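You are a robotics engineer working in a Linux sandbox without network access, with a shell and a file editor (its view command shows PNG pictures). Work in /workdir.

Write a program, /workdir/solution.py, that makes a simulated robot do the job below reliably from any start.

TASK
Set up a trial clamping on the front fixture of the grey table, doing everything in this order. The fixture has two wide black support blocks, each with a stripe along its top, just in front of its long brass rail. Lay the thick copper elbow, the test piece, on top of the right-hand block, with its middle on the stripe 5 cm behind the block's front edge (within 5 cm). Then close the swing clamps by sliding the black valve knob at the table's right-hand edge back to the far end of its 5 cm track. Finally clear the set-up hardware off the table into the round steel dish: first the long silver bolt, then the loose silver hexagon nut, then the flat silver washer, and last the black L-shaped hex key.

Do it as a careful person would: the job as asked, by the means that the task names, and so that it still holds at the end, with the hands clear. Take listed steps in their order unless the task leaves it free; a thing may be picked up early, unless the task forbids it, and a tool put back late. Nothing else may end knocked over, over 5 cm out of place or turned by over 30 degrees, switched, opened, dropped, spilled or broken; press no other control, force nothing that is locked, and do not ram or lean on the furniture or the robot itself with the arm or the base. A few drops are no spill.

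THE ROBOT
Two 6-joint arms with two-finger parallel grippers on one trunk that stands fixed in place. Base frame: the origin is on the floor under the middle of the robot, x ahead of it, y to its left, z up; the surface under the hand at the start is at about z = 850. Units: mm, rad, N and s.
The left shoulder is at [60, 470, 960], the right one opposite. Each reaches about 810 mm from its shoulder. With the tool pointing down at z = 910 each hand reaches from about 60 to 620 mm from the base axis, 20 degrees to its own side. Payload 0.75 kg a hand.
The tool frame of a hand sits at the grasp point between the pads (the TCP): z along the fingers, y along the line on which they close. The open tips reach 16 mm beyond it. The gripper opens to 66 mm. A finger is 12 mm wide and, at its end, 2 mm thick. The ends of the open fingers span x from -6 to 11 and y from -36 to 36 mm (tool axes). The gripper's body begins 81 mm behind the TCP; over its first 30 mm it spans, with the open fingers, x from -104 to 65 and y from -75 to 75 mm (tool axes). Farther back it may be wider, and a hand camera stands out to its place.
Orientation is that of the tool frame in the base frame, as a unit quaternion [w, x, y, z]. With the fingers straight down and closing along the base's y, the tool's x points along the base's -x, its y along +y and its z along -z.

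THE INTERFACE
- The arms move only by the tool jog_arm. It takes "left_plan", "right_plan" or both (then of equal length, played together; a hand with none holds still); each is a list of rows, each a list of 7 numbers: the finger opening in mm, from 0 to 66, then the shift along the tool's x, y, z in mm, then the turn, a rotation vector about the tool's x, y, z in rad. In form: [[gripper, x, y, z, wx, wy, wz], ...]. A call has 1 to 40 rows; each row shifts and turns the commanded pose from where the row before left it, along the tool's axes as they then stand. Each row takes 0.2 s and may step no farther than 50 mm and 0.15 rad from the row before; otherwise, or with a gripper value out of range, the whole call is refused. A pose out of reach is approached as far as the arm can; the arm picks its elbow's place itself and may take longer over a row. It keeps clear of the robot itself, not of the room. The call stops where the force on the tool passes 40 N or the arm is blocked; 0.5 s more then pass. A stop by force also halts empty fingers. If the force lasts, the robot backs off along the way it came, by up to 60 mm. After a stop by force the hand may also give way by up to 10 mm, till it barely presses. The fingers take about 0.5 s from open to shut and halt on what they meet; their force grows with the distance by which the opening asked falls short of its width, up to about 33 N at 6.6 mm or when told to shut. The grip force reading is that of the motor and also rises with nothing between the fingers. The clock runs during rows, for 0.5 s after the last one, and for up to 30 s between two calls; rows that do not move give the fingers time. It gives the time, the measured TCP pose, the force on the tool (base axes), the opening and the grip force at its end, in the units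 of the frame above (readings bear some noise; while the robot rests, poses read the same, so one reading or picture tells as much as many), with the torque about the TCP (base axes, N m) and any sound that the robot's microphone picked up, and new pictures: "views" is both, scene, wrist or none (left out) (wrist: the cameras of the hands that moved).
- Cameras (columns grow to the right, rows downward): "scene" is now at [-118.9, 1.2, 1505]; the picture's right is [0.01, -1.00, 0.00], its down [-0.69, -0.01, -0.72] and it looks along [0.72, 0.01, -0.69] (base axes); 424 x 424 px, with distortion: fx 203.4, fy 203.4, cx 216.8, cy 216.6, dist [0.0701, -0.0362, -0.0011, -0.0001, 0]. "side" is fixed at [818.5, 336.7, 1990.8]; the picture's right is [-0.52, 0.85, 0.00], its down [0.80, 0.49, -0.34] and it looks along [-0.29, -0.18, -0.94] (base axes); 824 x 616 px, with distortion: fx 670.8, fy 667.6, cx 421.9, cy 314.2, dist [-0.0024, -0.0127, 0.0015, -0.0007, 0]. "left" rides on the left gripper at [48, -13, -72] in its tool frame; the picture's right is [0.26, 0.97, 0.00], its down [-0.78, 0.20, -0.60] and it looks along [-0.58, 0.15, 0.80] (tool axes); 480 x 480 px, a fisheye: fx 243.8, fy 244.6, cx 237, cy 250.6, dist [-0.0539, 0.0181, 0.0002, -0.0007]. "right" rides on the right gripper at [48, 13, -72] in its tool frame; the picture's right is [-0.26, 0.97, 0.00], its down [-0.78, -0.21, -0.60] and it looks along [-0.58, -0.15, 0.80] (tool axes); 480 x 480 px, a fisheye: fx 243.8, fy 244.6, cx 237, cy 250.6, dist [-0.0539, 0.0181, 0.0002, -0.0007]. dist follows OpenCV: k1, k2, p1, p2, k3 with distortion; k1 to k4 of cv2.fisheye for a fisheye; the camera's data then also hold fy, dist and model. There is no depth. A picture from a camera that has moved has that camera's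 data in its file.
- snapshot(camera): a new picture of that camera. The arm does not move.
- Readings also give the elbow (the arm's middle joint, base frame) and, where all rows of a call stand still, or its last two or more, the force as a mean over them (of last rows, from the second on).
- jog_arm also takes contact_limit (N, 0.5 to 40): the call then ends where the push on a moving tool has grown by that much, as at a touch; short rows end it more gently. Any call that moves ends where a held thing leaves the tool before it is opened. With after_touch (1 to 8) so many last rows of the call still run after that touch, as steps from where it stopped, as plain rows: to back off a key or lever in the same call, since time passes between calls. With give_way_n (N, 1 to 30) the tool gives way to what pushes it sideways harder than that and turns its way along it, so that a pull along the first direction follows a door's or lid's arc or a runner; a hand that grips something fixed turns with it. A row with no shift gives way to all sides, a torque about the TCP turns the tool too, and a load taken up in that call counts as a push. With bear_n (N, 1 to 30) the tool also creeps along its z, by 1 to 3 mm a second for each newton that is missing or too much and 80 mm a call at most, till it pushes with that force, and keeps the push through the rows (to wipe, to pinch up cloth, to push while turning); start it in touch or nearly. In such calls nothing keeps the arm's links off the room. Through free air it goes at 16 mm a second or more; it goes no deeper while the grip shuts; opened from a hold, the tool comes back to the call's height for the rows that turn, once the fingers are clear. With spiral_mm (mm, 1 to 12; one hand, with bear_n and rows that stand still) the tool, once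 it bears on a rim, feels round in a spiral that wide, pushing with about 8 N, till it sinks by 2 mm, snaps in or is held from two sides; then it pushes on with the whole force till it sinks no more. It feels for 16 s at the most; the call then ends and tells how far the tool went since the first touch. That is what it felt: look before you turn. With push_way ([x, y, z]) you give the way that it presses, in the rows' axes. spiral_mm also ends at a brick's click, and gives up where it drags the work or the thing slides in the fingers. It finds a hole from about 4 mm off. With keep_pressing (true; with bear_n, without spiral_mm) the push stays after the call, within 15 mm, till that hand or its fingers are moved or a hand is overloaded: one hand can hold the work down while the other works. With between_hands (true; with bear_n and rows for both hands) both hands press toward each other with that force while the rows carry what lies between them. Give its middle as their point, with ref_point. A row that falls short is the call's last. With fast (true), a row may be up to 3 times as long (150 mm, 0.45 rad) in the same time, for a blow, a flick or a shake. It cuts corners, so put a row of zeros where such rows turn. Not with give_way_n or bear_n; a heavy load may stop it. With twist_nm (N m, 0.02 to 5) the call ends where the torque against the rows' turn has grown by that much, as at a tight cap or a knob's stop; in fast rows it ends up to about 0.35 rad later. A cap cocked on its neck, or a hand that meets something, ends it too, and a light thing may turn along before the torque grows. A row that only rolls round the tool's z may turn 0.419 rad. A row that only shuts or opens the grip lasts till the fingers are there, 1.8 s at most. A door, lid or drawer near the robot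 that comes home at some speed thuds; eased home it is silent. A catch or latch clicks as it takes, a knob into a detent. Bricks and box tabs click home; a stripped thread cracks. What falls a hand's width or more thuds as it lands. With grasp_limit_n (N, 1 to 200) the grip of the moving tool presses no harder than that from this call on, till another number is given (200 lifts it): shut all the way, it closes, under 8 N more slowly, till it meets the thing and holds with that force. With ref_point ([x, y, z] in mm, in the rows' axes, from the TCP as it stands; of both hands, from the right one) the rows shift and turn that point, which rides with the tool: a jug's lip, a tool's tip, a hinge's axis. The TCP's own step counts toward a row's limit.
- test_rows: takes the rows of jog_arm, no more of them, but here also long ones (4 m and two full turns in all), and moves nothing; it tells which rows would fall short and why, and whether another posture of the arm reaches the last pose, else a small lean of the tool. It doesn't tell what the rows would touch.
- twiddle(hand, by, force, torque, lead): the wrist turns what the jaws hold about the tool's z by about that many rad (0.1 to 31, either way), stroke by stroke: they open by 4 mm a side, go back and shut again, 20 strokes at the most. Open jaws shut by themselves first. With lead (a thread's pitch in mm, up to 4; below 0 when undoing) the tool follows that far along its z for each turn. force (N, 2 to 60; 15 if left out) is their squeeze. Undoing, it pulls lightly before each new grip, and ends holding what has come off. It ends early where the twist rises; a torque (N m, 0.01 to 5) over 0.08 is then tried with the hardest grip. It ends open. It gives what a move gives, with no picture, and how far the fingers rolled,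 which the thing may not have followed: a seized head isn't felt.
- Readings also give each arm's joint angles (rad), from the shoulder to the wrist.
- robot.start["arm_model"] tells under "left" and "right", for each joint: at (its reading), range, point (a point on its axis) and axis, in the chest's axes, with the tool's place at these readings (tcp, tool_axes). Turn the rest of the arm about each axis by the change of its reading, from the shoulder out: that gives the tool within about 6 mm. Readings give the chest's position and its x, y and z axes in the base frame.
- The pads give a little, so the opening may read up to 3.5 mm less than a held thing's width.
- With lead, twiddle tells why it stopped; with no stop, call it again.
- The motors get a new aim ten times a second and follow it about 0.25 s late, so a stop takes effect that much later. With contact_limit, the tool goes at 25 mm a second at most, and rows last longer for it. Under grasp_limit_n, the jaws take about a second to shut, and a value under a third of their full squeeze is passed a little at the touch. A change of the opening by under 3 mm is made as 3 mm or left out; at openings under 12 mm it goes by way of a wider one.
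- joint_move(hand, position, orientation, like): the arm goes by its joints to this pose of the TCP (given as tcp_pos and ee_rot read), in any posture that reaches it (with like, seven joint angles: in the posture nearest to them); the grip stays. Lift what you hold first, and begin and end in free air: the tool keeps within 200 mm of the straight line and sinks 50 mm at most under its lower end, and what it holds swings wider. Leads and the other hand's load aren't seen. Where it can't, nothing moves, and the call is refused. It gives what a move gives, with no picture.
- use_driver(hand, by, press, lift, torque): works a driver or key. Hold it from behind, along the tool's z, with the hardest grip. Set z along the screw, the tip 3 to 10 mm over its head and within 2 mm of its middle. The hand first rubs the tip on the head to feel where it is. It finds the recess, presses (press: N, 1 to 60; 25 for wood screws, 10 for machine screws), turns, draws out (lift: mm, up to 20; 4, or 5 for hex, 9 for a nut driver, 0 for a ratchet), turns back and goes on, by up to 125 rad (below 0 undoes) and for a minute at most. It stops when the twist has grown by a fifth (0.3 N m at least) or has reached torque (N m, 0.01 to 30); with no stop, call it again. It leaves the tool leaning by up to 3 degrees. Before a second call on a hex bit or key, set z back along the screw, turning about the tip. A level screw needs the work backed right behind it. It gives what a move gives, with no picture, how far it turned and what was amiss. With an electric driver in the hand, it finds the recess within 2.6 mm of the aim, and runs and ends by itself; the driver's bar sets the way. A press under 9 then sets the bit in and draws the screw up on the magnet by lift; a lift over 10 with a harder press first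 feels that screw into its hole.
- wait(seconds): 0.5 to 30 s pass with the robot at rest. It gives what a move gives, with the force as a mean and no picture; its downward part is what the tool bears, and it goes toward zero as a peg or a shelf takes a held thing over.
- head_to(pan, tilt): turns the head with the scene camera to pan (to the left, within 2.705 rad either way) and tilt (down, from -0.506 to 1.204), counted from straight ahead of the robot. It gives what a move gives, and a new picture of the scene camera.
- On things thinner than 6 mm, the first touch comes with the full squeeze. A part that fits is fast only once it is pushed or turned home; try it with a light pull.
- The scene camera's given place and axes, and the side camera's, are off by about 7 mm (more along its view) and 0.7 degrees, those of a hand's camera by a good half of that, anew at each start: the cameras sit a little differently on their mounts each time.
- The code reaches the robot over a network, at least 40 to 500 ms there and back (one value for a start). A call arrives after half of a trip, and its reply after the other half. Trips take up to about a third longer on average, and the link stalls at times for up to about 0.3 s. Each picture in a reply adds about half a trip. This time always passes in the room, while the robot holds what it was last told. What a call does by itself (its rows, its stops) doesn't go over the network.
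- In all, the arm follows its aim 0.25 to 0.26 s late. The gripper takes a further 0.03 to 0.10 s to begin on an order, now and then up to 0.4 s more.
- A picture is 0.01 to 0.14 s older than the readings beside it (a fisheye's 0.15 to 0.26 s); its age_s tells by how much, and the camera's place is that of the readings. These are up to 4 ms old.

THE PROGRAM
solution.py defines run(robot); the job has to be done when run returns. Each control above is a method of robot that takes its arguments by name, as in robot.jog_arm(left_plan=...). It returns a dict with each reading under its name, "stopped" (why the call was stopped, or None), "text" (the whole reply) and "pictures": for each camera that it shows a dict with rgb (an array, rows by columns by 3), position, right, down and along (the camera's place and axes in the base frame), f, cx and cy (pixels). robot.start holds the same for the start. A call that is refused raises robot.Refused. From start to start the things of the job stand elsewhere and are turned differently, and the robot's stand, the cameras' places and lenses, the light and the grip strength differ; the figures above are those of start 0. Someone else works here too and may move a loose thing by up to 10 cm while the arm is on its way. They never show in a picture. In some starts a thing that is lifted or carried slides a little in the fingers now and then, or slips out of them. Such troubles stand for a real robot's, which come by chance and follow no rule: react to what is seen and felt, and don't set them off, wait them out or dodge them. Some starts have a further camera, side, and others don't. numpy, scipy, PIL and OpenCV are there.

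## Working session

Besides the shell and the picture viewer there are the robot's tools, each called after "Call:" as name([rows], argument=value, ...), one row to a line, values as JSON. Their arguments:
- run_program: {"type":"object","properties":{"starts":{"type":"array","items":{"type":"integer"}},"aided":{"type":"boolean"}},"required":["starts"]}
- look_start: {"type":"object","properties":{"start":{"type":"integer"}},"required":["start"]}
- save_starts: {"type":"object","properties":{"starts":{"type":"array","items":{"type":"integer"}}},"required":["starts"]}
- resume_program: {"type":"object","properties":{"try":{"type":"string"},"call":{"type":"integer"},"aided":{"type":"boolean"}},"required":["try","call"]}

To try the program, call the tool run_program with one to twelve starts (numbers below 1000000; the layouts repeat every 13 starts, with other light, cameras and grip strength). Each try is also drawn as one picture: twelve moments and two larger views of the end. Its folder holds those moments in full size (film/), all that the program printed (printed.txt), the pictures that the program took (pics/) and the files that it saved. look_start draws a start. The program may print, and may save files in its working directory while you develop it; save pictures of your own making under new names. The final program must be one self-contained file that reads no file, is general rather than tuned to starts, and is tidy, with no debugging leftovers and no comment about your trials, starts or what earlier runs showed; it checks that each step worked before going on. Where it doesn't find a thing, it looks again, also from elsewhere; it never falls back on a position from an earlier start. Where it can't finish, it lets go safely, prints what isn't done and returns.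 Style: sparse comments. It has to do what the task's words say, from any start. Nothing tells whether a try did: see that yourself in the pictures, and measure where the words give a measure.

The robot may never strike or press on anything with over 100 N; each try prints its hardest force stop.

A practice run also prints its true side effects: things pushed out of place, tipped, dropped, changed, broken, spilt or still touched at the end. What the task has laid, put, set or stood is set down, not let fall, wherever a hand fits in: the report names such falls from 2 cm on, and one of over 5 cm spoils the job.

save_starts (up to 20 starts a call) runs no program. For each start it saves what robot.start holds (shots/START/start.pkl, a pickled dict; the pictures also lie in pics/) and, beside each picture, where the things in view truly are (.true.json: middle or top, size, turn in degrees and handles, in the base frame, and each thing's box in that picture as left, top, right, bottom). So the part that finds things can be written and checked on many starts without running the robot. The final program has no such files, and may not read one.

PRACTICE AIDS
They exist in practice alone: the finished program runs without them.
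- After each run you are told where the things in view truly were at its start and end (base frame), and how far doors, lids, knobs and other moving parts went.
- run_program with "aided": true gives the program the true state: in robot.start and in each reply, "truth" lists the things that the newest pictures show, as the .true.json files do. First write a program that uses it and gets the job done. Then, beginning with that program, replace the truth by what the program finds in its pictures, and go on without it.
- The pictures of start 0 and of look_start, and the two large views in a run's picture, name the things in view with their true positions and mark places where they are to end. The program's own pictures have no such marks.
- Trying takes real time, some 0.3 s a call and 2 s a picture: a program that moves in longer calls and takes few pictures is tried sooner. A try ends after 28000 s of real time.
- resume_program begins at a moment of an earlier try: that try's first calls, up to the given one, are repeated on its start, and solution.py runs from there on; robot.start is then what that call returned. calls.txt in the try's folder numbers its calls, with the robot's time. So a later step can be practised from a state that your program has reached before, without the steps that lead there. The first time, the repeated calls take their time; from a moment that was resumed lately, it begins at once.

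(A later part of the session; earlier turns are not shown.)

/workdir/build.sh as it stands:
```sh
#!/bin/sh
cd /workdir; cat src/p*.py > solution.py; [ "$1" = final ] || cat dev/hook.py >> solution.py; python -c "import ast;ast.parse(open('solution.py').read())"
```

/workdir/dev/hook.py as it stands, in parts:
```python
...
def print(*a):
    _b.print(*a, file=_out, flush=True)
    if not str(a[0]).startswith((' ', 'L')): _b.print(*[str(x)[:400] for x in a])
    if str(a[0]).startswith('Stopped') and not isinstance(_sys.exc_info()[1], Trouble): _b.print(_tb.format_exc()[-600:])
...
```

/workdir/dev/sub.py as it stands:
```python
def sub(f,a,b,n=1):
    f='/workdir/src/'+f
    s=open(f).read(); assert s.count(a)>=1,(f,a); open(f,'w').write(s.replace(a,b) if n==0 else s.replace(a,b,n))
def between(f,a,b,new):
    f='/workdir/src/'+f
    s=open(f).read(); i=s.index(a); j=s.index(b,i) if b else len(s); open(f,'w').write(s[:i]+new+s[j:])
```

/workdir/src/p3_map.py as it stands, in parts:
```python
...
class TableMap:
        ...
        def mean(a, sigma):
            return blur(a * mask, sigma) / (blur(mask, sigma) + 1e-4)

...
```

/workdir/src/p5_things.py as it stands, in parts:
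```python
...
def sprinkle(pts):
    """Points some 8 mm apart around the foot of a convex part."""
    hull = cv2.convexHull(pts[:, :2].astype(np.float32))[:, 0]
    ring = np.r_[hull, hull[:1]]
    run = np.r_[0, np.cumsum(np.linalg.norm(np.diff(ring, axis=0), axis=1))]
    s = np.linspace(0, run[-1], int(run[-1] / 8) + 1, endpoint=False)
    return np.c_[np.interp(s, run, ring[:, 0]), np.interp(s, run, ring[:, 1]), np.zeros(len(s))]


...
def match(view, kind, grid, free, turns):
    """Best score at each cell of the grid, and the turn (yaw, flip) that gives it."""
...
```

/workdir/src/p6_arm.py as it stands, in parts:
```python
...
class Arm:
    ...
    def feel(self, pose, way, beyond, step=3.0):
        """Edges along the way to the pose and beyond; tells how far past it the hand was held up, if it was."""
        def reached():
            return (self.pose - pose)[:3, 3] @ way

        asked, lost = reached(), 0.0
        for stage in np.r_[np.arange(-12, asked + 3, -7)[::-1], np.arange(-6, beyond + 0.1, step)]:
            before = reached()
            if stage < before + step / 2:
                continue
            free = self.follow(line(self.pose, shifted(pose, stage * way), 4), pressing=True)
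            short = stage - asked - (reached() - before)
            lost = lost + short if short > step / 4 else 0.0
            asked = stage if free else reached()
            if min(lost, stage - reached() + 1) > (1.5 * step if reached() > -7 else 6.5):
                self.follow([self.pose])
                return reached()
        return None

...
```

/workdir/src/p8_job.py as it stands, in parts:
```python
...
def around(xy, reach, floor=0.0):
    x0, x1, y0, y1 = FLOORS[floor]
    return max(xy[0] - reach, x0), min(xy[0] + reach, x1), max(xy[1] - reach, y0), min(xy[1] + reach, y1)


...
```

```bash
cd /workdir && python - <<'E'
import glob,re,numpy as np
R=[]
for f in sorted(glob.glob('runs/01[3-7]_*/dev.txt')):
    for l in open(f):
        m=re.match(r'  feel (\S+) \[.*?\] at \[(.*?)\] lean (\d+) \| (.*) \| F (.*)',l)
        if not m: continue
        at=[float(x) for x in m[2].split()]
        if abs(at[0]-329.5)<1 and at[1]<70: continue
        tr=[float(x) for x in m[4].split()];F=[float(x) for x in m[5].split()]
        R.append((f.split('/')[1],m[1],at,int(m[3]),tr,F))
print(len(R))
res=np.array([float(r[1]) for r in R if r[1]!='None']);print(np.percentile(res,[0,1,5,25,50,75,95,99,100]))
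lastF=np.array([r[5][-2] for r in R if r[1]!='None']);print(np.percentile(lastF,[0,1,5,25,50,75,95,99,100]))
for r in R:
    back=min(np.diff(r[4][:-1]))
    if r[1]=='None' or float(r[1])<-5.5 or r[5][-2]<8 or back<-1: print(r[0],r[1],np.round(r[2]).tolist(),r[3],r[4],r[5])
E
```

```text
339
[-21.2   -15.377  -5.77   -2.5    -1.45   -0.4     1.2     6.977   8.8  ]
[-7.   -2.    0.15  9.   14.   18.   26.85 35.   37.  ]
013_start20 None [183.0, 552.0, 20.0] 40 [-36.8, -31.4, -24.9, -17.7, -10.8, -3.1, 0.0] [5.0, 6.0, 5.0, 7.0, 5.0, 3.0]
013_start20 -3.1 [328.0, 56.0, 49.0] 37 [-22.7, -17.1, -11.0, -3.9, -3.0, -2.7, -3.3, -3.1] [20.0, 20.0, 18.0, 31.0, 11.0, 5.0, -12.0]
013_start20 -7.3 [181.0, 111.0, 18.0] 17 [-22.9, -24.4, -14.4, -7.2, -6.5, -7.3] [1.0, 5.0, 5.0, -4.0, -5.0]
013_start20 -1.9 [175.0, 239.0, 34.0] 27 [-18.8, -12.0, -10.1, -3.9, -3.0, -0.5, -0.3, -1.9] [4.0, -1.0, 1.0, 3.0, 5.0, 6.0, -2.0]
013_start20 -1.1 [138.0, 280.0, 28.0] 0 [-22.3, -17.8, -10.0, -5.4, -3.4, -1.1, -1.2, -1.1] [2.0, -0.0, 0.0, 5.0, 11.0, 5.0, 8.0]
013_start20 -5.8 [100.0, 230.0, 28.0] 0 [-24.2, -23.2, -14.0, -13.7, -4.7, -4.2, -5.8] [-3.0, 1.0, 2.0, 5.0, -2.0, -8.0]
013_start21 None [44.0, 709.0, 20.0] 40 [-35.7, -26.1, -18.8, -12.0, -6.6, -2.5, -0.4] [7.0, 7.0, 6.0, 6.0, 5.0, 6.0]
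013_start21 -4.2 [432.0, 565.0, 110.0] 46 [-19.1, -10.0, -9.0, -6.7, -5.9, -3.8, -4.2] [-3.0, 4.0, 5.0, 2.0, 2.0, -2.0]
013_start21 -2.1 [109.0, 403.0, 36.0] 32 [-24.7, -16.2, -11.1, -4.3, -2.0, -2.1] [6.0, 8.0, 6.0, 0.0, 4.0]
013_start21 -2.1 [55.0, 424.0, 32.0] 23 [-19.7, -15.6, -8.3, -10.1, -6.9, -4.2, -2.0, -1.9, -2.1] [6.0, 6.0, -0.0, 0.0, 2.0, 6.0, 15.0, 2.0]
013_start21 -0.6 [48.0, 597.0, 16.0] 0 [-10.3, -5.8, -4.6, 0.1, 0.1, -0.6] [7.0, 1.0, 7.0, 4.0, -1.0]
013_start22 None [99.0, 712.0, 20.0] 17 [-37.3, -31.9, -23.5, -19.8, -9.4, -6.5, -0.6] [7.0, 6.0, 3.0, 6.0, 2.0, 5.0]
013_start22 -5.3 [433.0, 537.0, 110.0] 17 [-21.0, -12.4, -5.9, -5.6, -5.3] [5.0, 6.0, 2.0, 4.0]
013_start22 -1.2 [117.0, 94.0, 16.0] 0 [-26.5, -19.1, -11.9, -6.4, -3.6, -1.0, -1.1, -1.2] [7.0, 6.0, 6.0, 7.0, 8.0, 7.0, 2.0]
013_start23 None [92.0, 571.0, 20.0] 40 [-35.2, -23.4, -18.0, -9.7, -4.4, -0.5] [4.0, 2.0, 5.0, 2.0, 3.0]
013_start23 0.3 [428.0, 531.0, 110.0] 51 [-19.3, -12.6, -9.5, 0.3, 0.5, 0.3] [1.0, 1.0, -4.0, 1.0, 1.0]
013_start24 None [131.0, 673.0, 20.0] 40 [-34.9, -26.1, -19.0, -12.1, -5.6, -3.1, 0.2] [6.0, 6.0, 6.0, 6.0, 6.0, 6.0]
013_start24 -0.9 [432.0, 565.0, 110.0] 46 [-21.9, -12.0, -7.1, -4.5, -0.9, -0.9, -0.9] [2.0, 5.0, 6.0, 9.0, 5.0, 7.0]
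013_start24 3.4 [229.0, 307.0, 38.0] 27 [-27.1, -14.9, -9.5, -1.4, 3.4, 3.6, 3.4] [6.0, -2.0, 1.0, 8.0, 6.0, -0.0]
013_start24 -0.6 [164.0, 51.0, 16.0] 11 [-16.3, -12.4, -6.9, -3.5, -0.6, -0.6, -0.6] [6.0, 6.0, 6.0, 8.0, 2.0, -1.0]
013_start25 None [67.0, 656.0, 20.0] 40 [-35.2, -25.7, -19.9, -11.6, -5.4, -3.9, -0.0] [5.0, 4.0, 4.0, 4.0, 3.0, 2.0]
013_start25 -2.2 [86.0, 300.0, 31.0] 11 [-25.4, -16.4, -14.8, -4.4, -1.8, -2.2] [-0.0, 6.0, 6.0, 2.0, 4.0]
013_start25 -2.1 [119.0, 254.0, 28.0] 6 [-26.1, -14.8, -10.3, -7.9, -1.8, -2.0, -2.1] [7.0, -0.0, 2.0, 7.0, 4.0, -0.0]
013_start25 -5.4 [163.0, 290.0, 32.0] 22 [-24.2, -16.5, -11.8, -6.0, -6.0, -5.4] [5.0, 5.0, 6.0, 3.0, 0.0]
013_start26 None [30.0, 649.0, 20.0] 40 [-34.3, -26.1, -19.4, -12.4, -6.6, -2.7, -1.2] [5.0, 6.0, 6.0, 7.0, 6.0, 3.0]
013_start26 -0.4 [429.0, 561.0, 110.0] 46 [-18.5, -12.8, -10.5, -3.7, -0.2, -0.5, -0.4] [5.0, 3.0, 2.0, 1.0, -1.0, -6.0]
013_start26 -3.3 [114.0, 322.0, 30.0] 17 [-22.5, -20.6, -13.0, -5.3, -4.2, -3.2, -3.3] [1.0, 5.0, 3.0, -1.0, 6.0, 4.0]
013_start26 -2.9 [147.0, 360.0, 29.0] 28 [-22.9, -19.1, -11.9, -5.1, -3.1, -2.8, -2.9] [6.0, 6.0, 5.0, -4.0, 5.0, 7.0]
013_start27 None [204.0, 544.0, 20.0] 40 [-34.7, -26.1, -17.9, -12.9, -5.2, -3.5, 0.1] [6.0, 6.0, 6.0, 6.0, 1.0, 3.0]
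013_start27 -0.9 [428.0, 560.0, 110.0] 46 [-22.1, -17.2, -13.2, -5.6, -4.4, -0.4, -0.4, -0.9] [1.0, 5.0, 7.0, -4.0, 7.0, -0.0, 3.0]
013_start27 -4.3 [186.0, 173.0, 31.0] 11 [-23.1, -16.2, -12.3, -2.8, -2.8, -4.3] [0.0, 5.0, 3.0, 1.0, -3.0]
013_start27 -3.6 [176.0, 251.0, 30.0] 23 [-26.1, -17.9, -15.3, -3.6, -3.6, -3.6] [6.0, 1.0, 7.0, 4.0, 8.0]
013_start28 None [201.0, 619.0, 20.0] 40 [-35.3, -25.8, -17.4, -11.1, -6.1, -1.7, 1.1] [6.0, 5.0, 6.0, 2.0, 6.0, 8.0]
013_start28 0.7 [429.0, 561.0, 110.0] 46 [-22.4, -16.6, -13.2, -6.1, -3.9, 0.9, 0.8, 0.7] [6.0, 3.0, 3.0, -0.0, -1.0, -2.0, -3.0]
013_start28 -3.5 [130.0, 340.0, 34.0] 22 [-20.5, -14.8, -3.8, -3.0, -3.5] [-0.0, 2.0, 1.0, -0.0]
013_start29 None [177.0, 644.0, 20.0] 29 [-36.0, -33.8, -23.5, -16.8, -10.1, -3.3, 0.1] [-1.0, 4.0, 6.0, 6.0, 5.0, 2.0]
013_start29 None [195.0, 605.0, 20.0] 29 [-34.9, -25.1, -18.5, -11.8, -5.9, -2.2, 0.7] [5.0, 6.0, 6.0, 7.0, 6.0, 5.0]
013_start29 -6.6 [432.0, 537.0, 110.0] 29 [-21.9, -15.2, -7.4, -7.6, -7.7, -5.4, -6.1, -6.6] [4.0, 8.0, -2.0, 1.0, 5.0, -1.0, 4.0]
013_start29 None [444.0, 538.0, 110.0] 34 [-39.8, -31.5, -18.9, -7.8, -6.2, -0.8] [0.0, 7.0, 7.0, 2.0, 12.0]
013_start29 -1.5 [431.0, 537.0, 110.0] 34 [-23.7, -19.0, -10.6, -10.4, -7.9, -0.3, -0.6, -1.5] [6.0, 6.0, 2.0, 3.0, 5.0, 4.0, -8.0]
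013_start29 -2.2 [178.0, 545.0, 16.0] 0 [-10.7, -4.4, -2.2, -2.2] [6.0, 2.0, -0.0]
013_start29 -5.8 [104.0, 358.0, 30.0] 6 [-24.5, -18.4, -12.1, -6.3, -5.9, -5.8] [7.0, 8.0, 9.0, 14.0, 4.0]
013_start29 1.2 [122.0, 508.0, 16.0] 6 [-16.8, -12.3, -7.0, -5.4, -1.2, 0.1, 1.1, 1.2] [6.0, 6.0, 2.0, 7.0, 3.0, 5.0, -1.0]
013_start30 None [141.0, 629.0, 20.0] 40 [-36.3, -32.2, -25.6, -18.4, -10.9, -5.0, -3.5, 1.1] [2.0, 6.0, 6.0, 6.0, 6.0, -4.0, 7.0]
013_start30 1.0 [428.0, 560.0, 110.0] 46 [-22.2, -18.6, -13.6, -11.5, -3.4, -1.1, 1.0, 1.0, 1.0] [6.0, 6.0, 2.0, 6.0, 6.0, 6.0, 7.0, 0.0]
013_start30 -7.2 [148.0, 302.0, 36.0] 29 [-25.0, -19.0, -11.9, -6.8, -6.4, -7.2] [6.0, 6.0, 6.0, -1.0, -2.0]
013_start30 -2.8 [134.0, 256.0, 30.0] 11 [-29.4, -21.0, -18.3, -7.7, -4.9, -2.6, -2.7, -2.8] [-6.0, 5.0, 6.0, 1.0, 0.0, 3.0, -2.0]
013_start30 1.8 [181.0, 245.0, 35.0] 25 [-21.8, -10.3, -3.4, -0.4, 1.5, 1.8] [5.0, 0.0, 7.0, 4.0, 3.0]
013_start31 None [122.0, 600.0, 20.0] 40 [-35.8, -23.9, -17.9, -11.4, -5.0, -4.3, 0.8] [6.0, 6.0, 5.0, 6.0, 4.0, 6.0]
013_start31 None [45.0, 612.0, 20.0] 40 [-35.1, -25.7, -19.1, -12.4, -7.3, -3.5, -0.2] [4.0, 7.0, 7.0, 7.0, 6.0, 6.0]
013_start31 -2.9 [427.0, 538.0, 111.0] 51 [-18.3, -14.9, -6.7, -6.4, -2.9] [5.0, 6.0, 4.0, 4.0]
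013_start31 -4.9 [189.0, 226.0, 30.0] 6 [-20.6, -17.0, -7.9, -6.9, -4.0, -4.3, -4.9] [-1.0, 5.0, 2.0, 5.0, -0.0, -4.0]
013_start31 -5.8 [171.0, 293.0, 30.0] 21 [-24.5, -18.5, -11.0, -5.9, -6.0, -5.8] [1.0, 6.0, 9.0, 6.0, 6.0]
013_start31 -3.9 [195.0, 302.0, 30.0] 23 [-23.4, -16.2, -10.3, -9.1, -3.6, -4.0, -3.9] [6.0, 4.0, 1.0, 1.0, 5.0, 3.0]
015_start32 0.6 [431.0, 560.0, 108.0] 46 [-25.0, -19.0, -9.7, -3.7, -0.2, 0.7, 0.6, 0.6] [3.0, 6.0, 7.0, 8.0, 12.0, 4.0, 6.0]
015_start33 1.4 [175.0, 242.0, 34.0] 27 [-21.5, -12.2, -10.2, -4.8, -5.2, -1.8, 1.1, 1.4, 1.7, 1.4] [5.0, 1.0, -1.0, -1.0, 8.0, 7.0, 8.0, 6.0, 13.0]
015_start33 -6.7 [127.0, 217.0, 30.0] 11 [-22.5, -20.8, -14.1, -8.9, -8.7, -7.4, -6.5, -6.7] [6.0, 6.0, 7.0, 9.0, 11.0, 10.0, 2.0]
015_start36 -1.0 [254.0, 415.0, 16.0] 0 [-7.3, -8.8, -6.0, -1.1, -1.0, -0.8, -1.0] [1.0, -4.0, 3.0, 13.0, 11.0, 1.0]
015_start37 0.2 [432.0, 565.0, 108.0] 46 [-20.9, -12.5, -11.3, -8.7, -2.6, -0.1, 0.1, 0.3, 0.2] [6.0, 2.0, 1.0, 1.0, 8.0, 6.0, 6.0, 3.0]
015_start37 -2.8 [203.0, 268.0, 32.0] 19 [-23.0, -18.1, -12.6, -9.3, -2.5, -2.5, -2.9, -2.8] [1.0, 6.0, 0.0, 8.0, 1.0, 3.0, 6.0]
015_start37 1.1 [155.0, 302.0, 32.0] 16 [-26.5, -17.0, -9.2, -8.6, -0.0, 1.1, 1.2, 1.1] [1.0, 1.0, 3.0, 7.0, 10.0, 7.0, 2.0]
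015_start39 0.4 [434.0, 565.0, 108.0] 46 [-28.3, -15.3, -12.2, -5.9, -2.8, -0.2, -0.0, 0.3, 0.4] [7.0, 2.0, 2.0, 2.0, 3.0, 10.0, 7.0, 5.0]
015_start39 -2.4 [151.0, 365.0, 33.0] 26 [-26.7, -19.7, -11.2, -5.7, -3.6, -2.3, -2.3, -2.4] [6.0, 6.0, 5.0, -3.0, 7.0, 0.0, -0.0]
015_start39 -5.6 [46.0, 484.0, 16.0] 0 [-10.8, -6.0, -5.6, -5.6, -5.6] [6.0, 5.0, 18.0, 5.0]
015_start39 -8.2 [70.0, 346.0, 30.0] 6 [-25.4, -17.4, -10.5, -7.9, -7.8, -8.1, -8.2] [3.0, 6.0, 10.0, 16.0, 14.0, 10.0]
015_start40 -3.8 [431.0, 560.0, 108.0] 46 [-27.8, -15.9, -10.8, -5.8, -4.3, -3.6, -3.8] [5.0, 2.0, 7.0, 1.0, 1.0, -4.0]
015_start40 -15.4 [225.0, 127.0, 18.0] 17 [-21.2, -15.4, -12.7, -15.4] [2.0, 2.0, -8.0]
015_start40 -4.1 [144.0, 198.0, 30.0] 9 [-25.2, -20.5, -9.2, -6.6, -5.6, -4.1, -4.1] [0.0, 5.0, 2.0, 3.0, 0.0, -1.0]
015_start40 -2.5 [215.0, 212.0, 33.0] 33 [-25.8, -21.4, -10.2, -3.9, -2.5, -2.5, -2.5] [1.0, 7.0, 6.0, 2.0, -4.0, -5.0]
015_start41 -2.6 [203.0, 624.0, 17.0] 40 [-32.9, -27.3, -19.2, -13.2, -6.8, -3.9, -2.6, -2.5, -2.6] [7.0, 6.0, 1.0, 6.0, 3.0, 8.0, 7.0, 5.0]
015_start41 -15.3 [434.0, 565.0, 108.0] 46 [-22.1, -17.8, -14.4, -12.6, -15.3] [5.0, 3.0, 4.0, -7.0]
015_start41 -6.3 [134.0, 335.0, 33.0] 16 [-19.3, -12.1, -3.7, -4.2, -6.3] [6.0, 0.0, -0.0, -8.0]
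015_start42 -1.4 [20.0, 362.0, 28.0] 11 [-23.5, -19.3, -12.0, -6.2, -3.2, -1.4, -1.1, -1.3, -1.4] [8.0, 7.0, 8.0, 8.0, 13.0, 29.0, 6.0, 4.0]
015_start42 -1.9 [72.0, 322.0, 28.0] 0 [-23.4, -18.2, -11.4, -5.6, -3.0, -1.6, -1.3, -1.9, -1.9] [7.0, 8.0, 8.0, 8.0, 17.0, 34.0, 7.0, 4.0]
015_start43 -3.2 [149.0, 82.0, 17.0] 11 [-26.4, -18.7, -14.1, -5.0, -6.4, -2.8, -3.2, -3.1, -3.2] [4.0, 2.0, 5.0, 2.0, 7.0, 5.0, 17.0, 10.0]
015_start43 -4.1 [188.0, 250.0, 35.0] 25 [-21.1, -11.5, -2.8, -3.6, -4.1] [5.0, -1.0, -2.0, -5.0]
017_start34 -4.3 [91.0, 402.0, 34.0] 28 [-25.4, -16.2, -7.9, -4.0, -4.1, -4.3] [6.0, 4.0, 6.0, 1.0, 0.0]
017_start34 -21.2 [52.0, 435.0, 33.0] 29 [-17.1, -10.1, -13.8, -21.2] [4.0, -7.0, -8.0]
017_start34 -2.6 [53.0, 438.0, 33.0] 29 [-23.0, -22.2, -17.9, -5.8, -3.5, -4.6, -2.4, -2.6] [-4.0, 2.0, 5.0, -2.0, -2.0, 1.0, -7.0]
017_start34 -5.8 [95.0, 475.0, 28.0] 0 [-24.7, -18.1, -12.0, -6.4, -6.2, -5.8, -5.8] [5.0, 6.0, 6.0, 12.0, 17.0, 10.0]
017_start38 0.8 [126.0, 336.0, 34.0] 21 [-26.1, -17.4, -10.3, -3.4, -1.7, 0.7, 0.8, 0.8, 0.8] [4.0, 5.0, 6.0, -1.0, 6.0, 9.0, 7.0, 2.0]
017_start38 -4.0 [126.0, 246.0, 28.0] 0 [-23.9, -20.3, -13.4, -10.4, -3.4, -2.7, -2.1, -4.0] [-3.0, 1.0, -0.0, 6.0, -4.0, 2.0, -6.0]
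017_start38 -3.3 [160.0, 267.0, 32.0] 22 [-25.3, -16.2, -10.8, -2.9, -3.3, -3.2, -3.3] [6.0, 0.0, 2.0, 0.0, 5.0, 8.0]
017_start42 -0.9 [21.0, 363.0, 28.0] 11 [-24.7, -18.7, -11.7, -4.8, -2.6, -0.8, -0.4, -0.7, -0.9] [8.0, 8.0, 6.0, 9.0, 17.0, 30.0, 6.0, 5.0]
017_start44 -6.8 [138.0, 267.0, 33.0] 22 [-25.9, -18.7, -11.7, -7.4, -6.9, -6.9, -6.8] [4.0, 4.0, 8.0, 13.0, 11.0, 8.0]
017_start45 1.1 [431.0, 560.0, 108.0] 46 [-26.1, -15.3, -8.8, -4.8, -0.8, 1.2, 1.1, 1.1] [-0.0, 5.0, -4.0, 0.0, 8.0, -0.0, -0.0]
017_start45 -9.5 [114.0, 428.0, 28.0] 0 [-23.7, -17.9, -11.1, -10.2, -9.5, -9.5] [7.0, 8.0, 17.0, 18.0, 7.0]
017_start46 -2.2 [439.0, 568.0, 108.0] 46 [-21.1, -12.3, -5.6, -7.6, -2.1, -2.1, -1.9, -2.2] [6.0, 6.0, -1.0, 6.0, 2.0, 8.0, 5.0]
017_start46 0.1 [177.0, 240.0, 34.0] 27 [-18.8, -13.9, -9.8, -4.0, -4.0, -1.3, -0.2, 0.3, 0.4, 0.1] [3.0, -0.0, -9.0, 7.0, 8.0, 6.0, 5.0, 6.0, 4.0]
017_start47 -1.5 [433.0, 565.0, 108.0] 52 [-26.9, -17.4, -13.0, -4.6, -2.1, -1.3, -1.5, -1.5] [6.0, 2.0, 7.0, 1.0, -5.0, 2.0, -6.0]
017_start47 -1.5 [111.0, 401.0, 36.0] 32 [-23.1, -21.2, -12.5, -6.6, -4.4, -3.8, -2.4, -1.5] [5.0, 5.0, 5.0, 3.0, 4.0, 7.0, 0.0]
017_start47 -1.9 [138.0, 432.0, 33.0] 39 [-24.6, -24.3, -17.7, -14.4, -11.2, -9.1, -11.4, -4.9, -1.7, -2.9, -1.8, -1.9] [4.0, -0.0, 6.0, 2.0, 5.0, 0.0, 6.0, 1.0, -1.0, 7.0, 1.0]
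017_start48 -5.0 [434.0, 537.0, 108.0] 17 [-21.0, -10.5, -6.8, -3.9, -3.0, -3.4, -5.0] [6.0, 4.0, 0.0, 10.0, 4.0, -8.0]
017_start49 -20.3 [430.0, 532.0, 108.0] 51 [-20.8, -14.5, -19.3, -20.3] [1.0, 2.0, -4.0]
017_start50 -1.2 [210.0, 458.0, 16.0] 11 [-16.7, -9.8, -1.7, -1.0, -1.2, -1.2] [5.0, 2.0, 13.0, 6.0, 4.0]
017_start50 -2.3 [227.0, 324.0, 31.0] 26 [-24.8, -17.5, -16.9, -3.9, -2.7, -2.2, -2.3] [6.0, -3.0, 5.0, 1.0, 6.0, 3.0]
017_start50 -17.7 [218.0, 320.0, 35.0] 22 [-20.7, -13.3, -13.3, -17.7] [4.0, 0.0, -0.0]
```

```bash
cd /workdir && python - <<'E'
exec(open('/workdir/dev/sub.py').read())
sub('p6_arm.py','asked, lost = reached(), 0.0','asked, lost = reached(), []')
sub('p6_arm.py','''            lost = lost + short if short > step / 4 else 0.0
            asked = stage if free else reached()
            if min(lost, stage - reached() + 1) > (1.5 * step if reached() > -7 else 6.5):
''','''            lost = lost + [short] if short > step / 4 else []
            asked = stage if free else reached()
            behind = min(sum(lost), stage - reached() + 1) / step
            if behind > 1.5 and reached() > -7 or behind > 3.7 and len(lost) > 2:
''')
E
grep -n "placing" runs/017_start4[45]/dev.txt | head -30; sed -n 1,106p src/p1_geom.py | sed -n 1,17p
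```

```text
runs/017_start44/dev.txt:9: placing [447.  548.5  90. ] yaw 0
runs/017_start44/dev.txt:25: placing [199. 227.  12.] yaw 0
runs/017_start44/dev.txt:27: placing [193. 228.  12.] yaw 0
runs/017_start44/dev.txt:34: placing [142. 264.  12.] yaw -60
runs/017_start44/dev.txt:36: placing [142. 264.  12.] yaw -60
runs/017_start44/dev.txt:43: placing [143. 263.  12.] yaw 150
runs/017_start44/dev.txt:45: placing [140. 263.  12.] yaw 150
runs/017_start44/dev.txt:52: placing [192. 286.  12.] yaw 165
runs/017_start44/dev.txt:54: placing [191. 286.  12.] yaw 165
runs/017_start45/dev.txt:8: placing [450.  548.5  90. ] yaw 90
runs/017_start45/dev.txt:30: placing [144. 394.  12.] yaw 90
runs/017_start45/dev.txt:32: placing [150. 384.  12.] yaw 90
runs/017_start45/dev.txt:39: placing [112. 430.  12.] yaw 30
runs/017_start45/dev.txt:41: placing [110. 430.  12.] yaw 30
runs/017_start45/dev.txt:48: placing [110. 430.  12.] yaw -90
runs/017_start45/dev.txt:50: placing [114. 430.  12.] yaw -90
runs/017_start45/dev.txt:57: placing [ 89. 385.  12.] yaw -98
runs/017_start45/dev.txt:59: placing [ 93. 387.  12.] yaw -98
"""Trial clamping: lay the elbow on the block, close the clamps, clear the hardware into the dish.

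All planning is done in the table's frame (mm): origin at the front right corner of its top,
x to the back, y to the left, z up. Hand pictures are aligned with a map of the table top that
is built during the run, which tells where the soft arms truly are.
"""
import itertools

import cv2
import numpy as np
from scipy.optimize import least_squares
from scipy.spatial.transform import Rotation

X, Y, Z = np.eye(3)
DOWN = np.diag([-1.0, 1.0, -1.0])
```

```bash
cd /workdir && python - <<'E'
exec(open('/workdir/dev/sub.py').read())
sub('p5_things.py','''    """Points some 8 mm apart around the foot of a convex part."""''','''    """Points some 8 mm apart around the foot of a convex part, and its middle."""''')
sub('p5_things.py','''    return np.c_[np.interp(s, run, ring[:, 0]), np.interp(s, run, ring[:, 1]), np.zeros(len(s))]
''','''    around = np.c_[np.interp(s, run, ring[:, 0]), np.interp(s, run, ring[:, 1]), np.zeros(len(s))]
    return np.r_[around, [around.mean(0)]]
''')
sub('p5_things.py','around = np.c_','outer = np.c_')
sub('p5_things.py','np.r_[around, [around.mean(0)]]','np.r_[outer, [outer.mean(0)]]')
E
./build.sh; cat > dev/summ.py <<'E'
# compact per-start summary of a run's dev logs
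import sys,glob,re
for f in sorted(glob.glob(f'/workdir/runs/{sys.argv[1]}_*/dev.txt')):
    t=open(f).read()
    fe=re.findall(r'  feel (\S+)',t)
    print(f.split('/')[-2],'looks',len(re.findall(r'^L\d',t,re.M)),'feel',' '.join(fe),'UNSURE' if 'UNSURE' in t else '',re.findall(r"LOST', (\[.*?\])",t))
E
```

```text
(no output)
```

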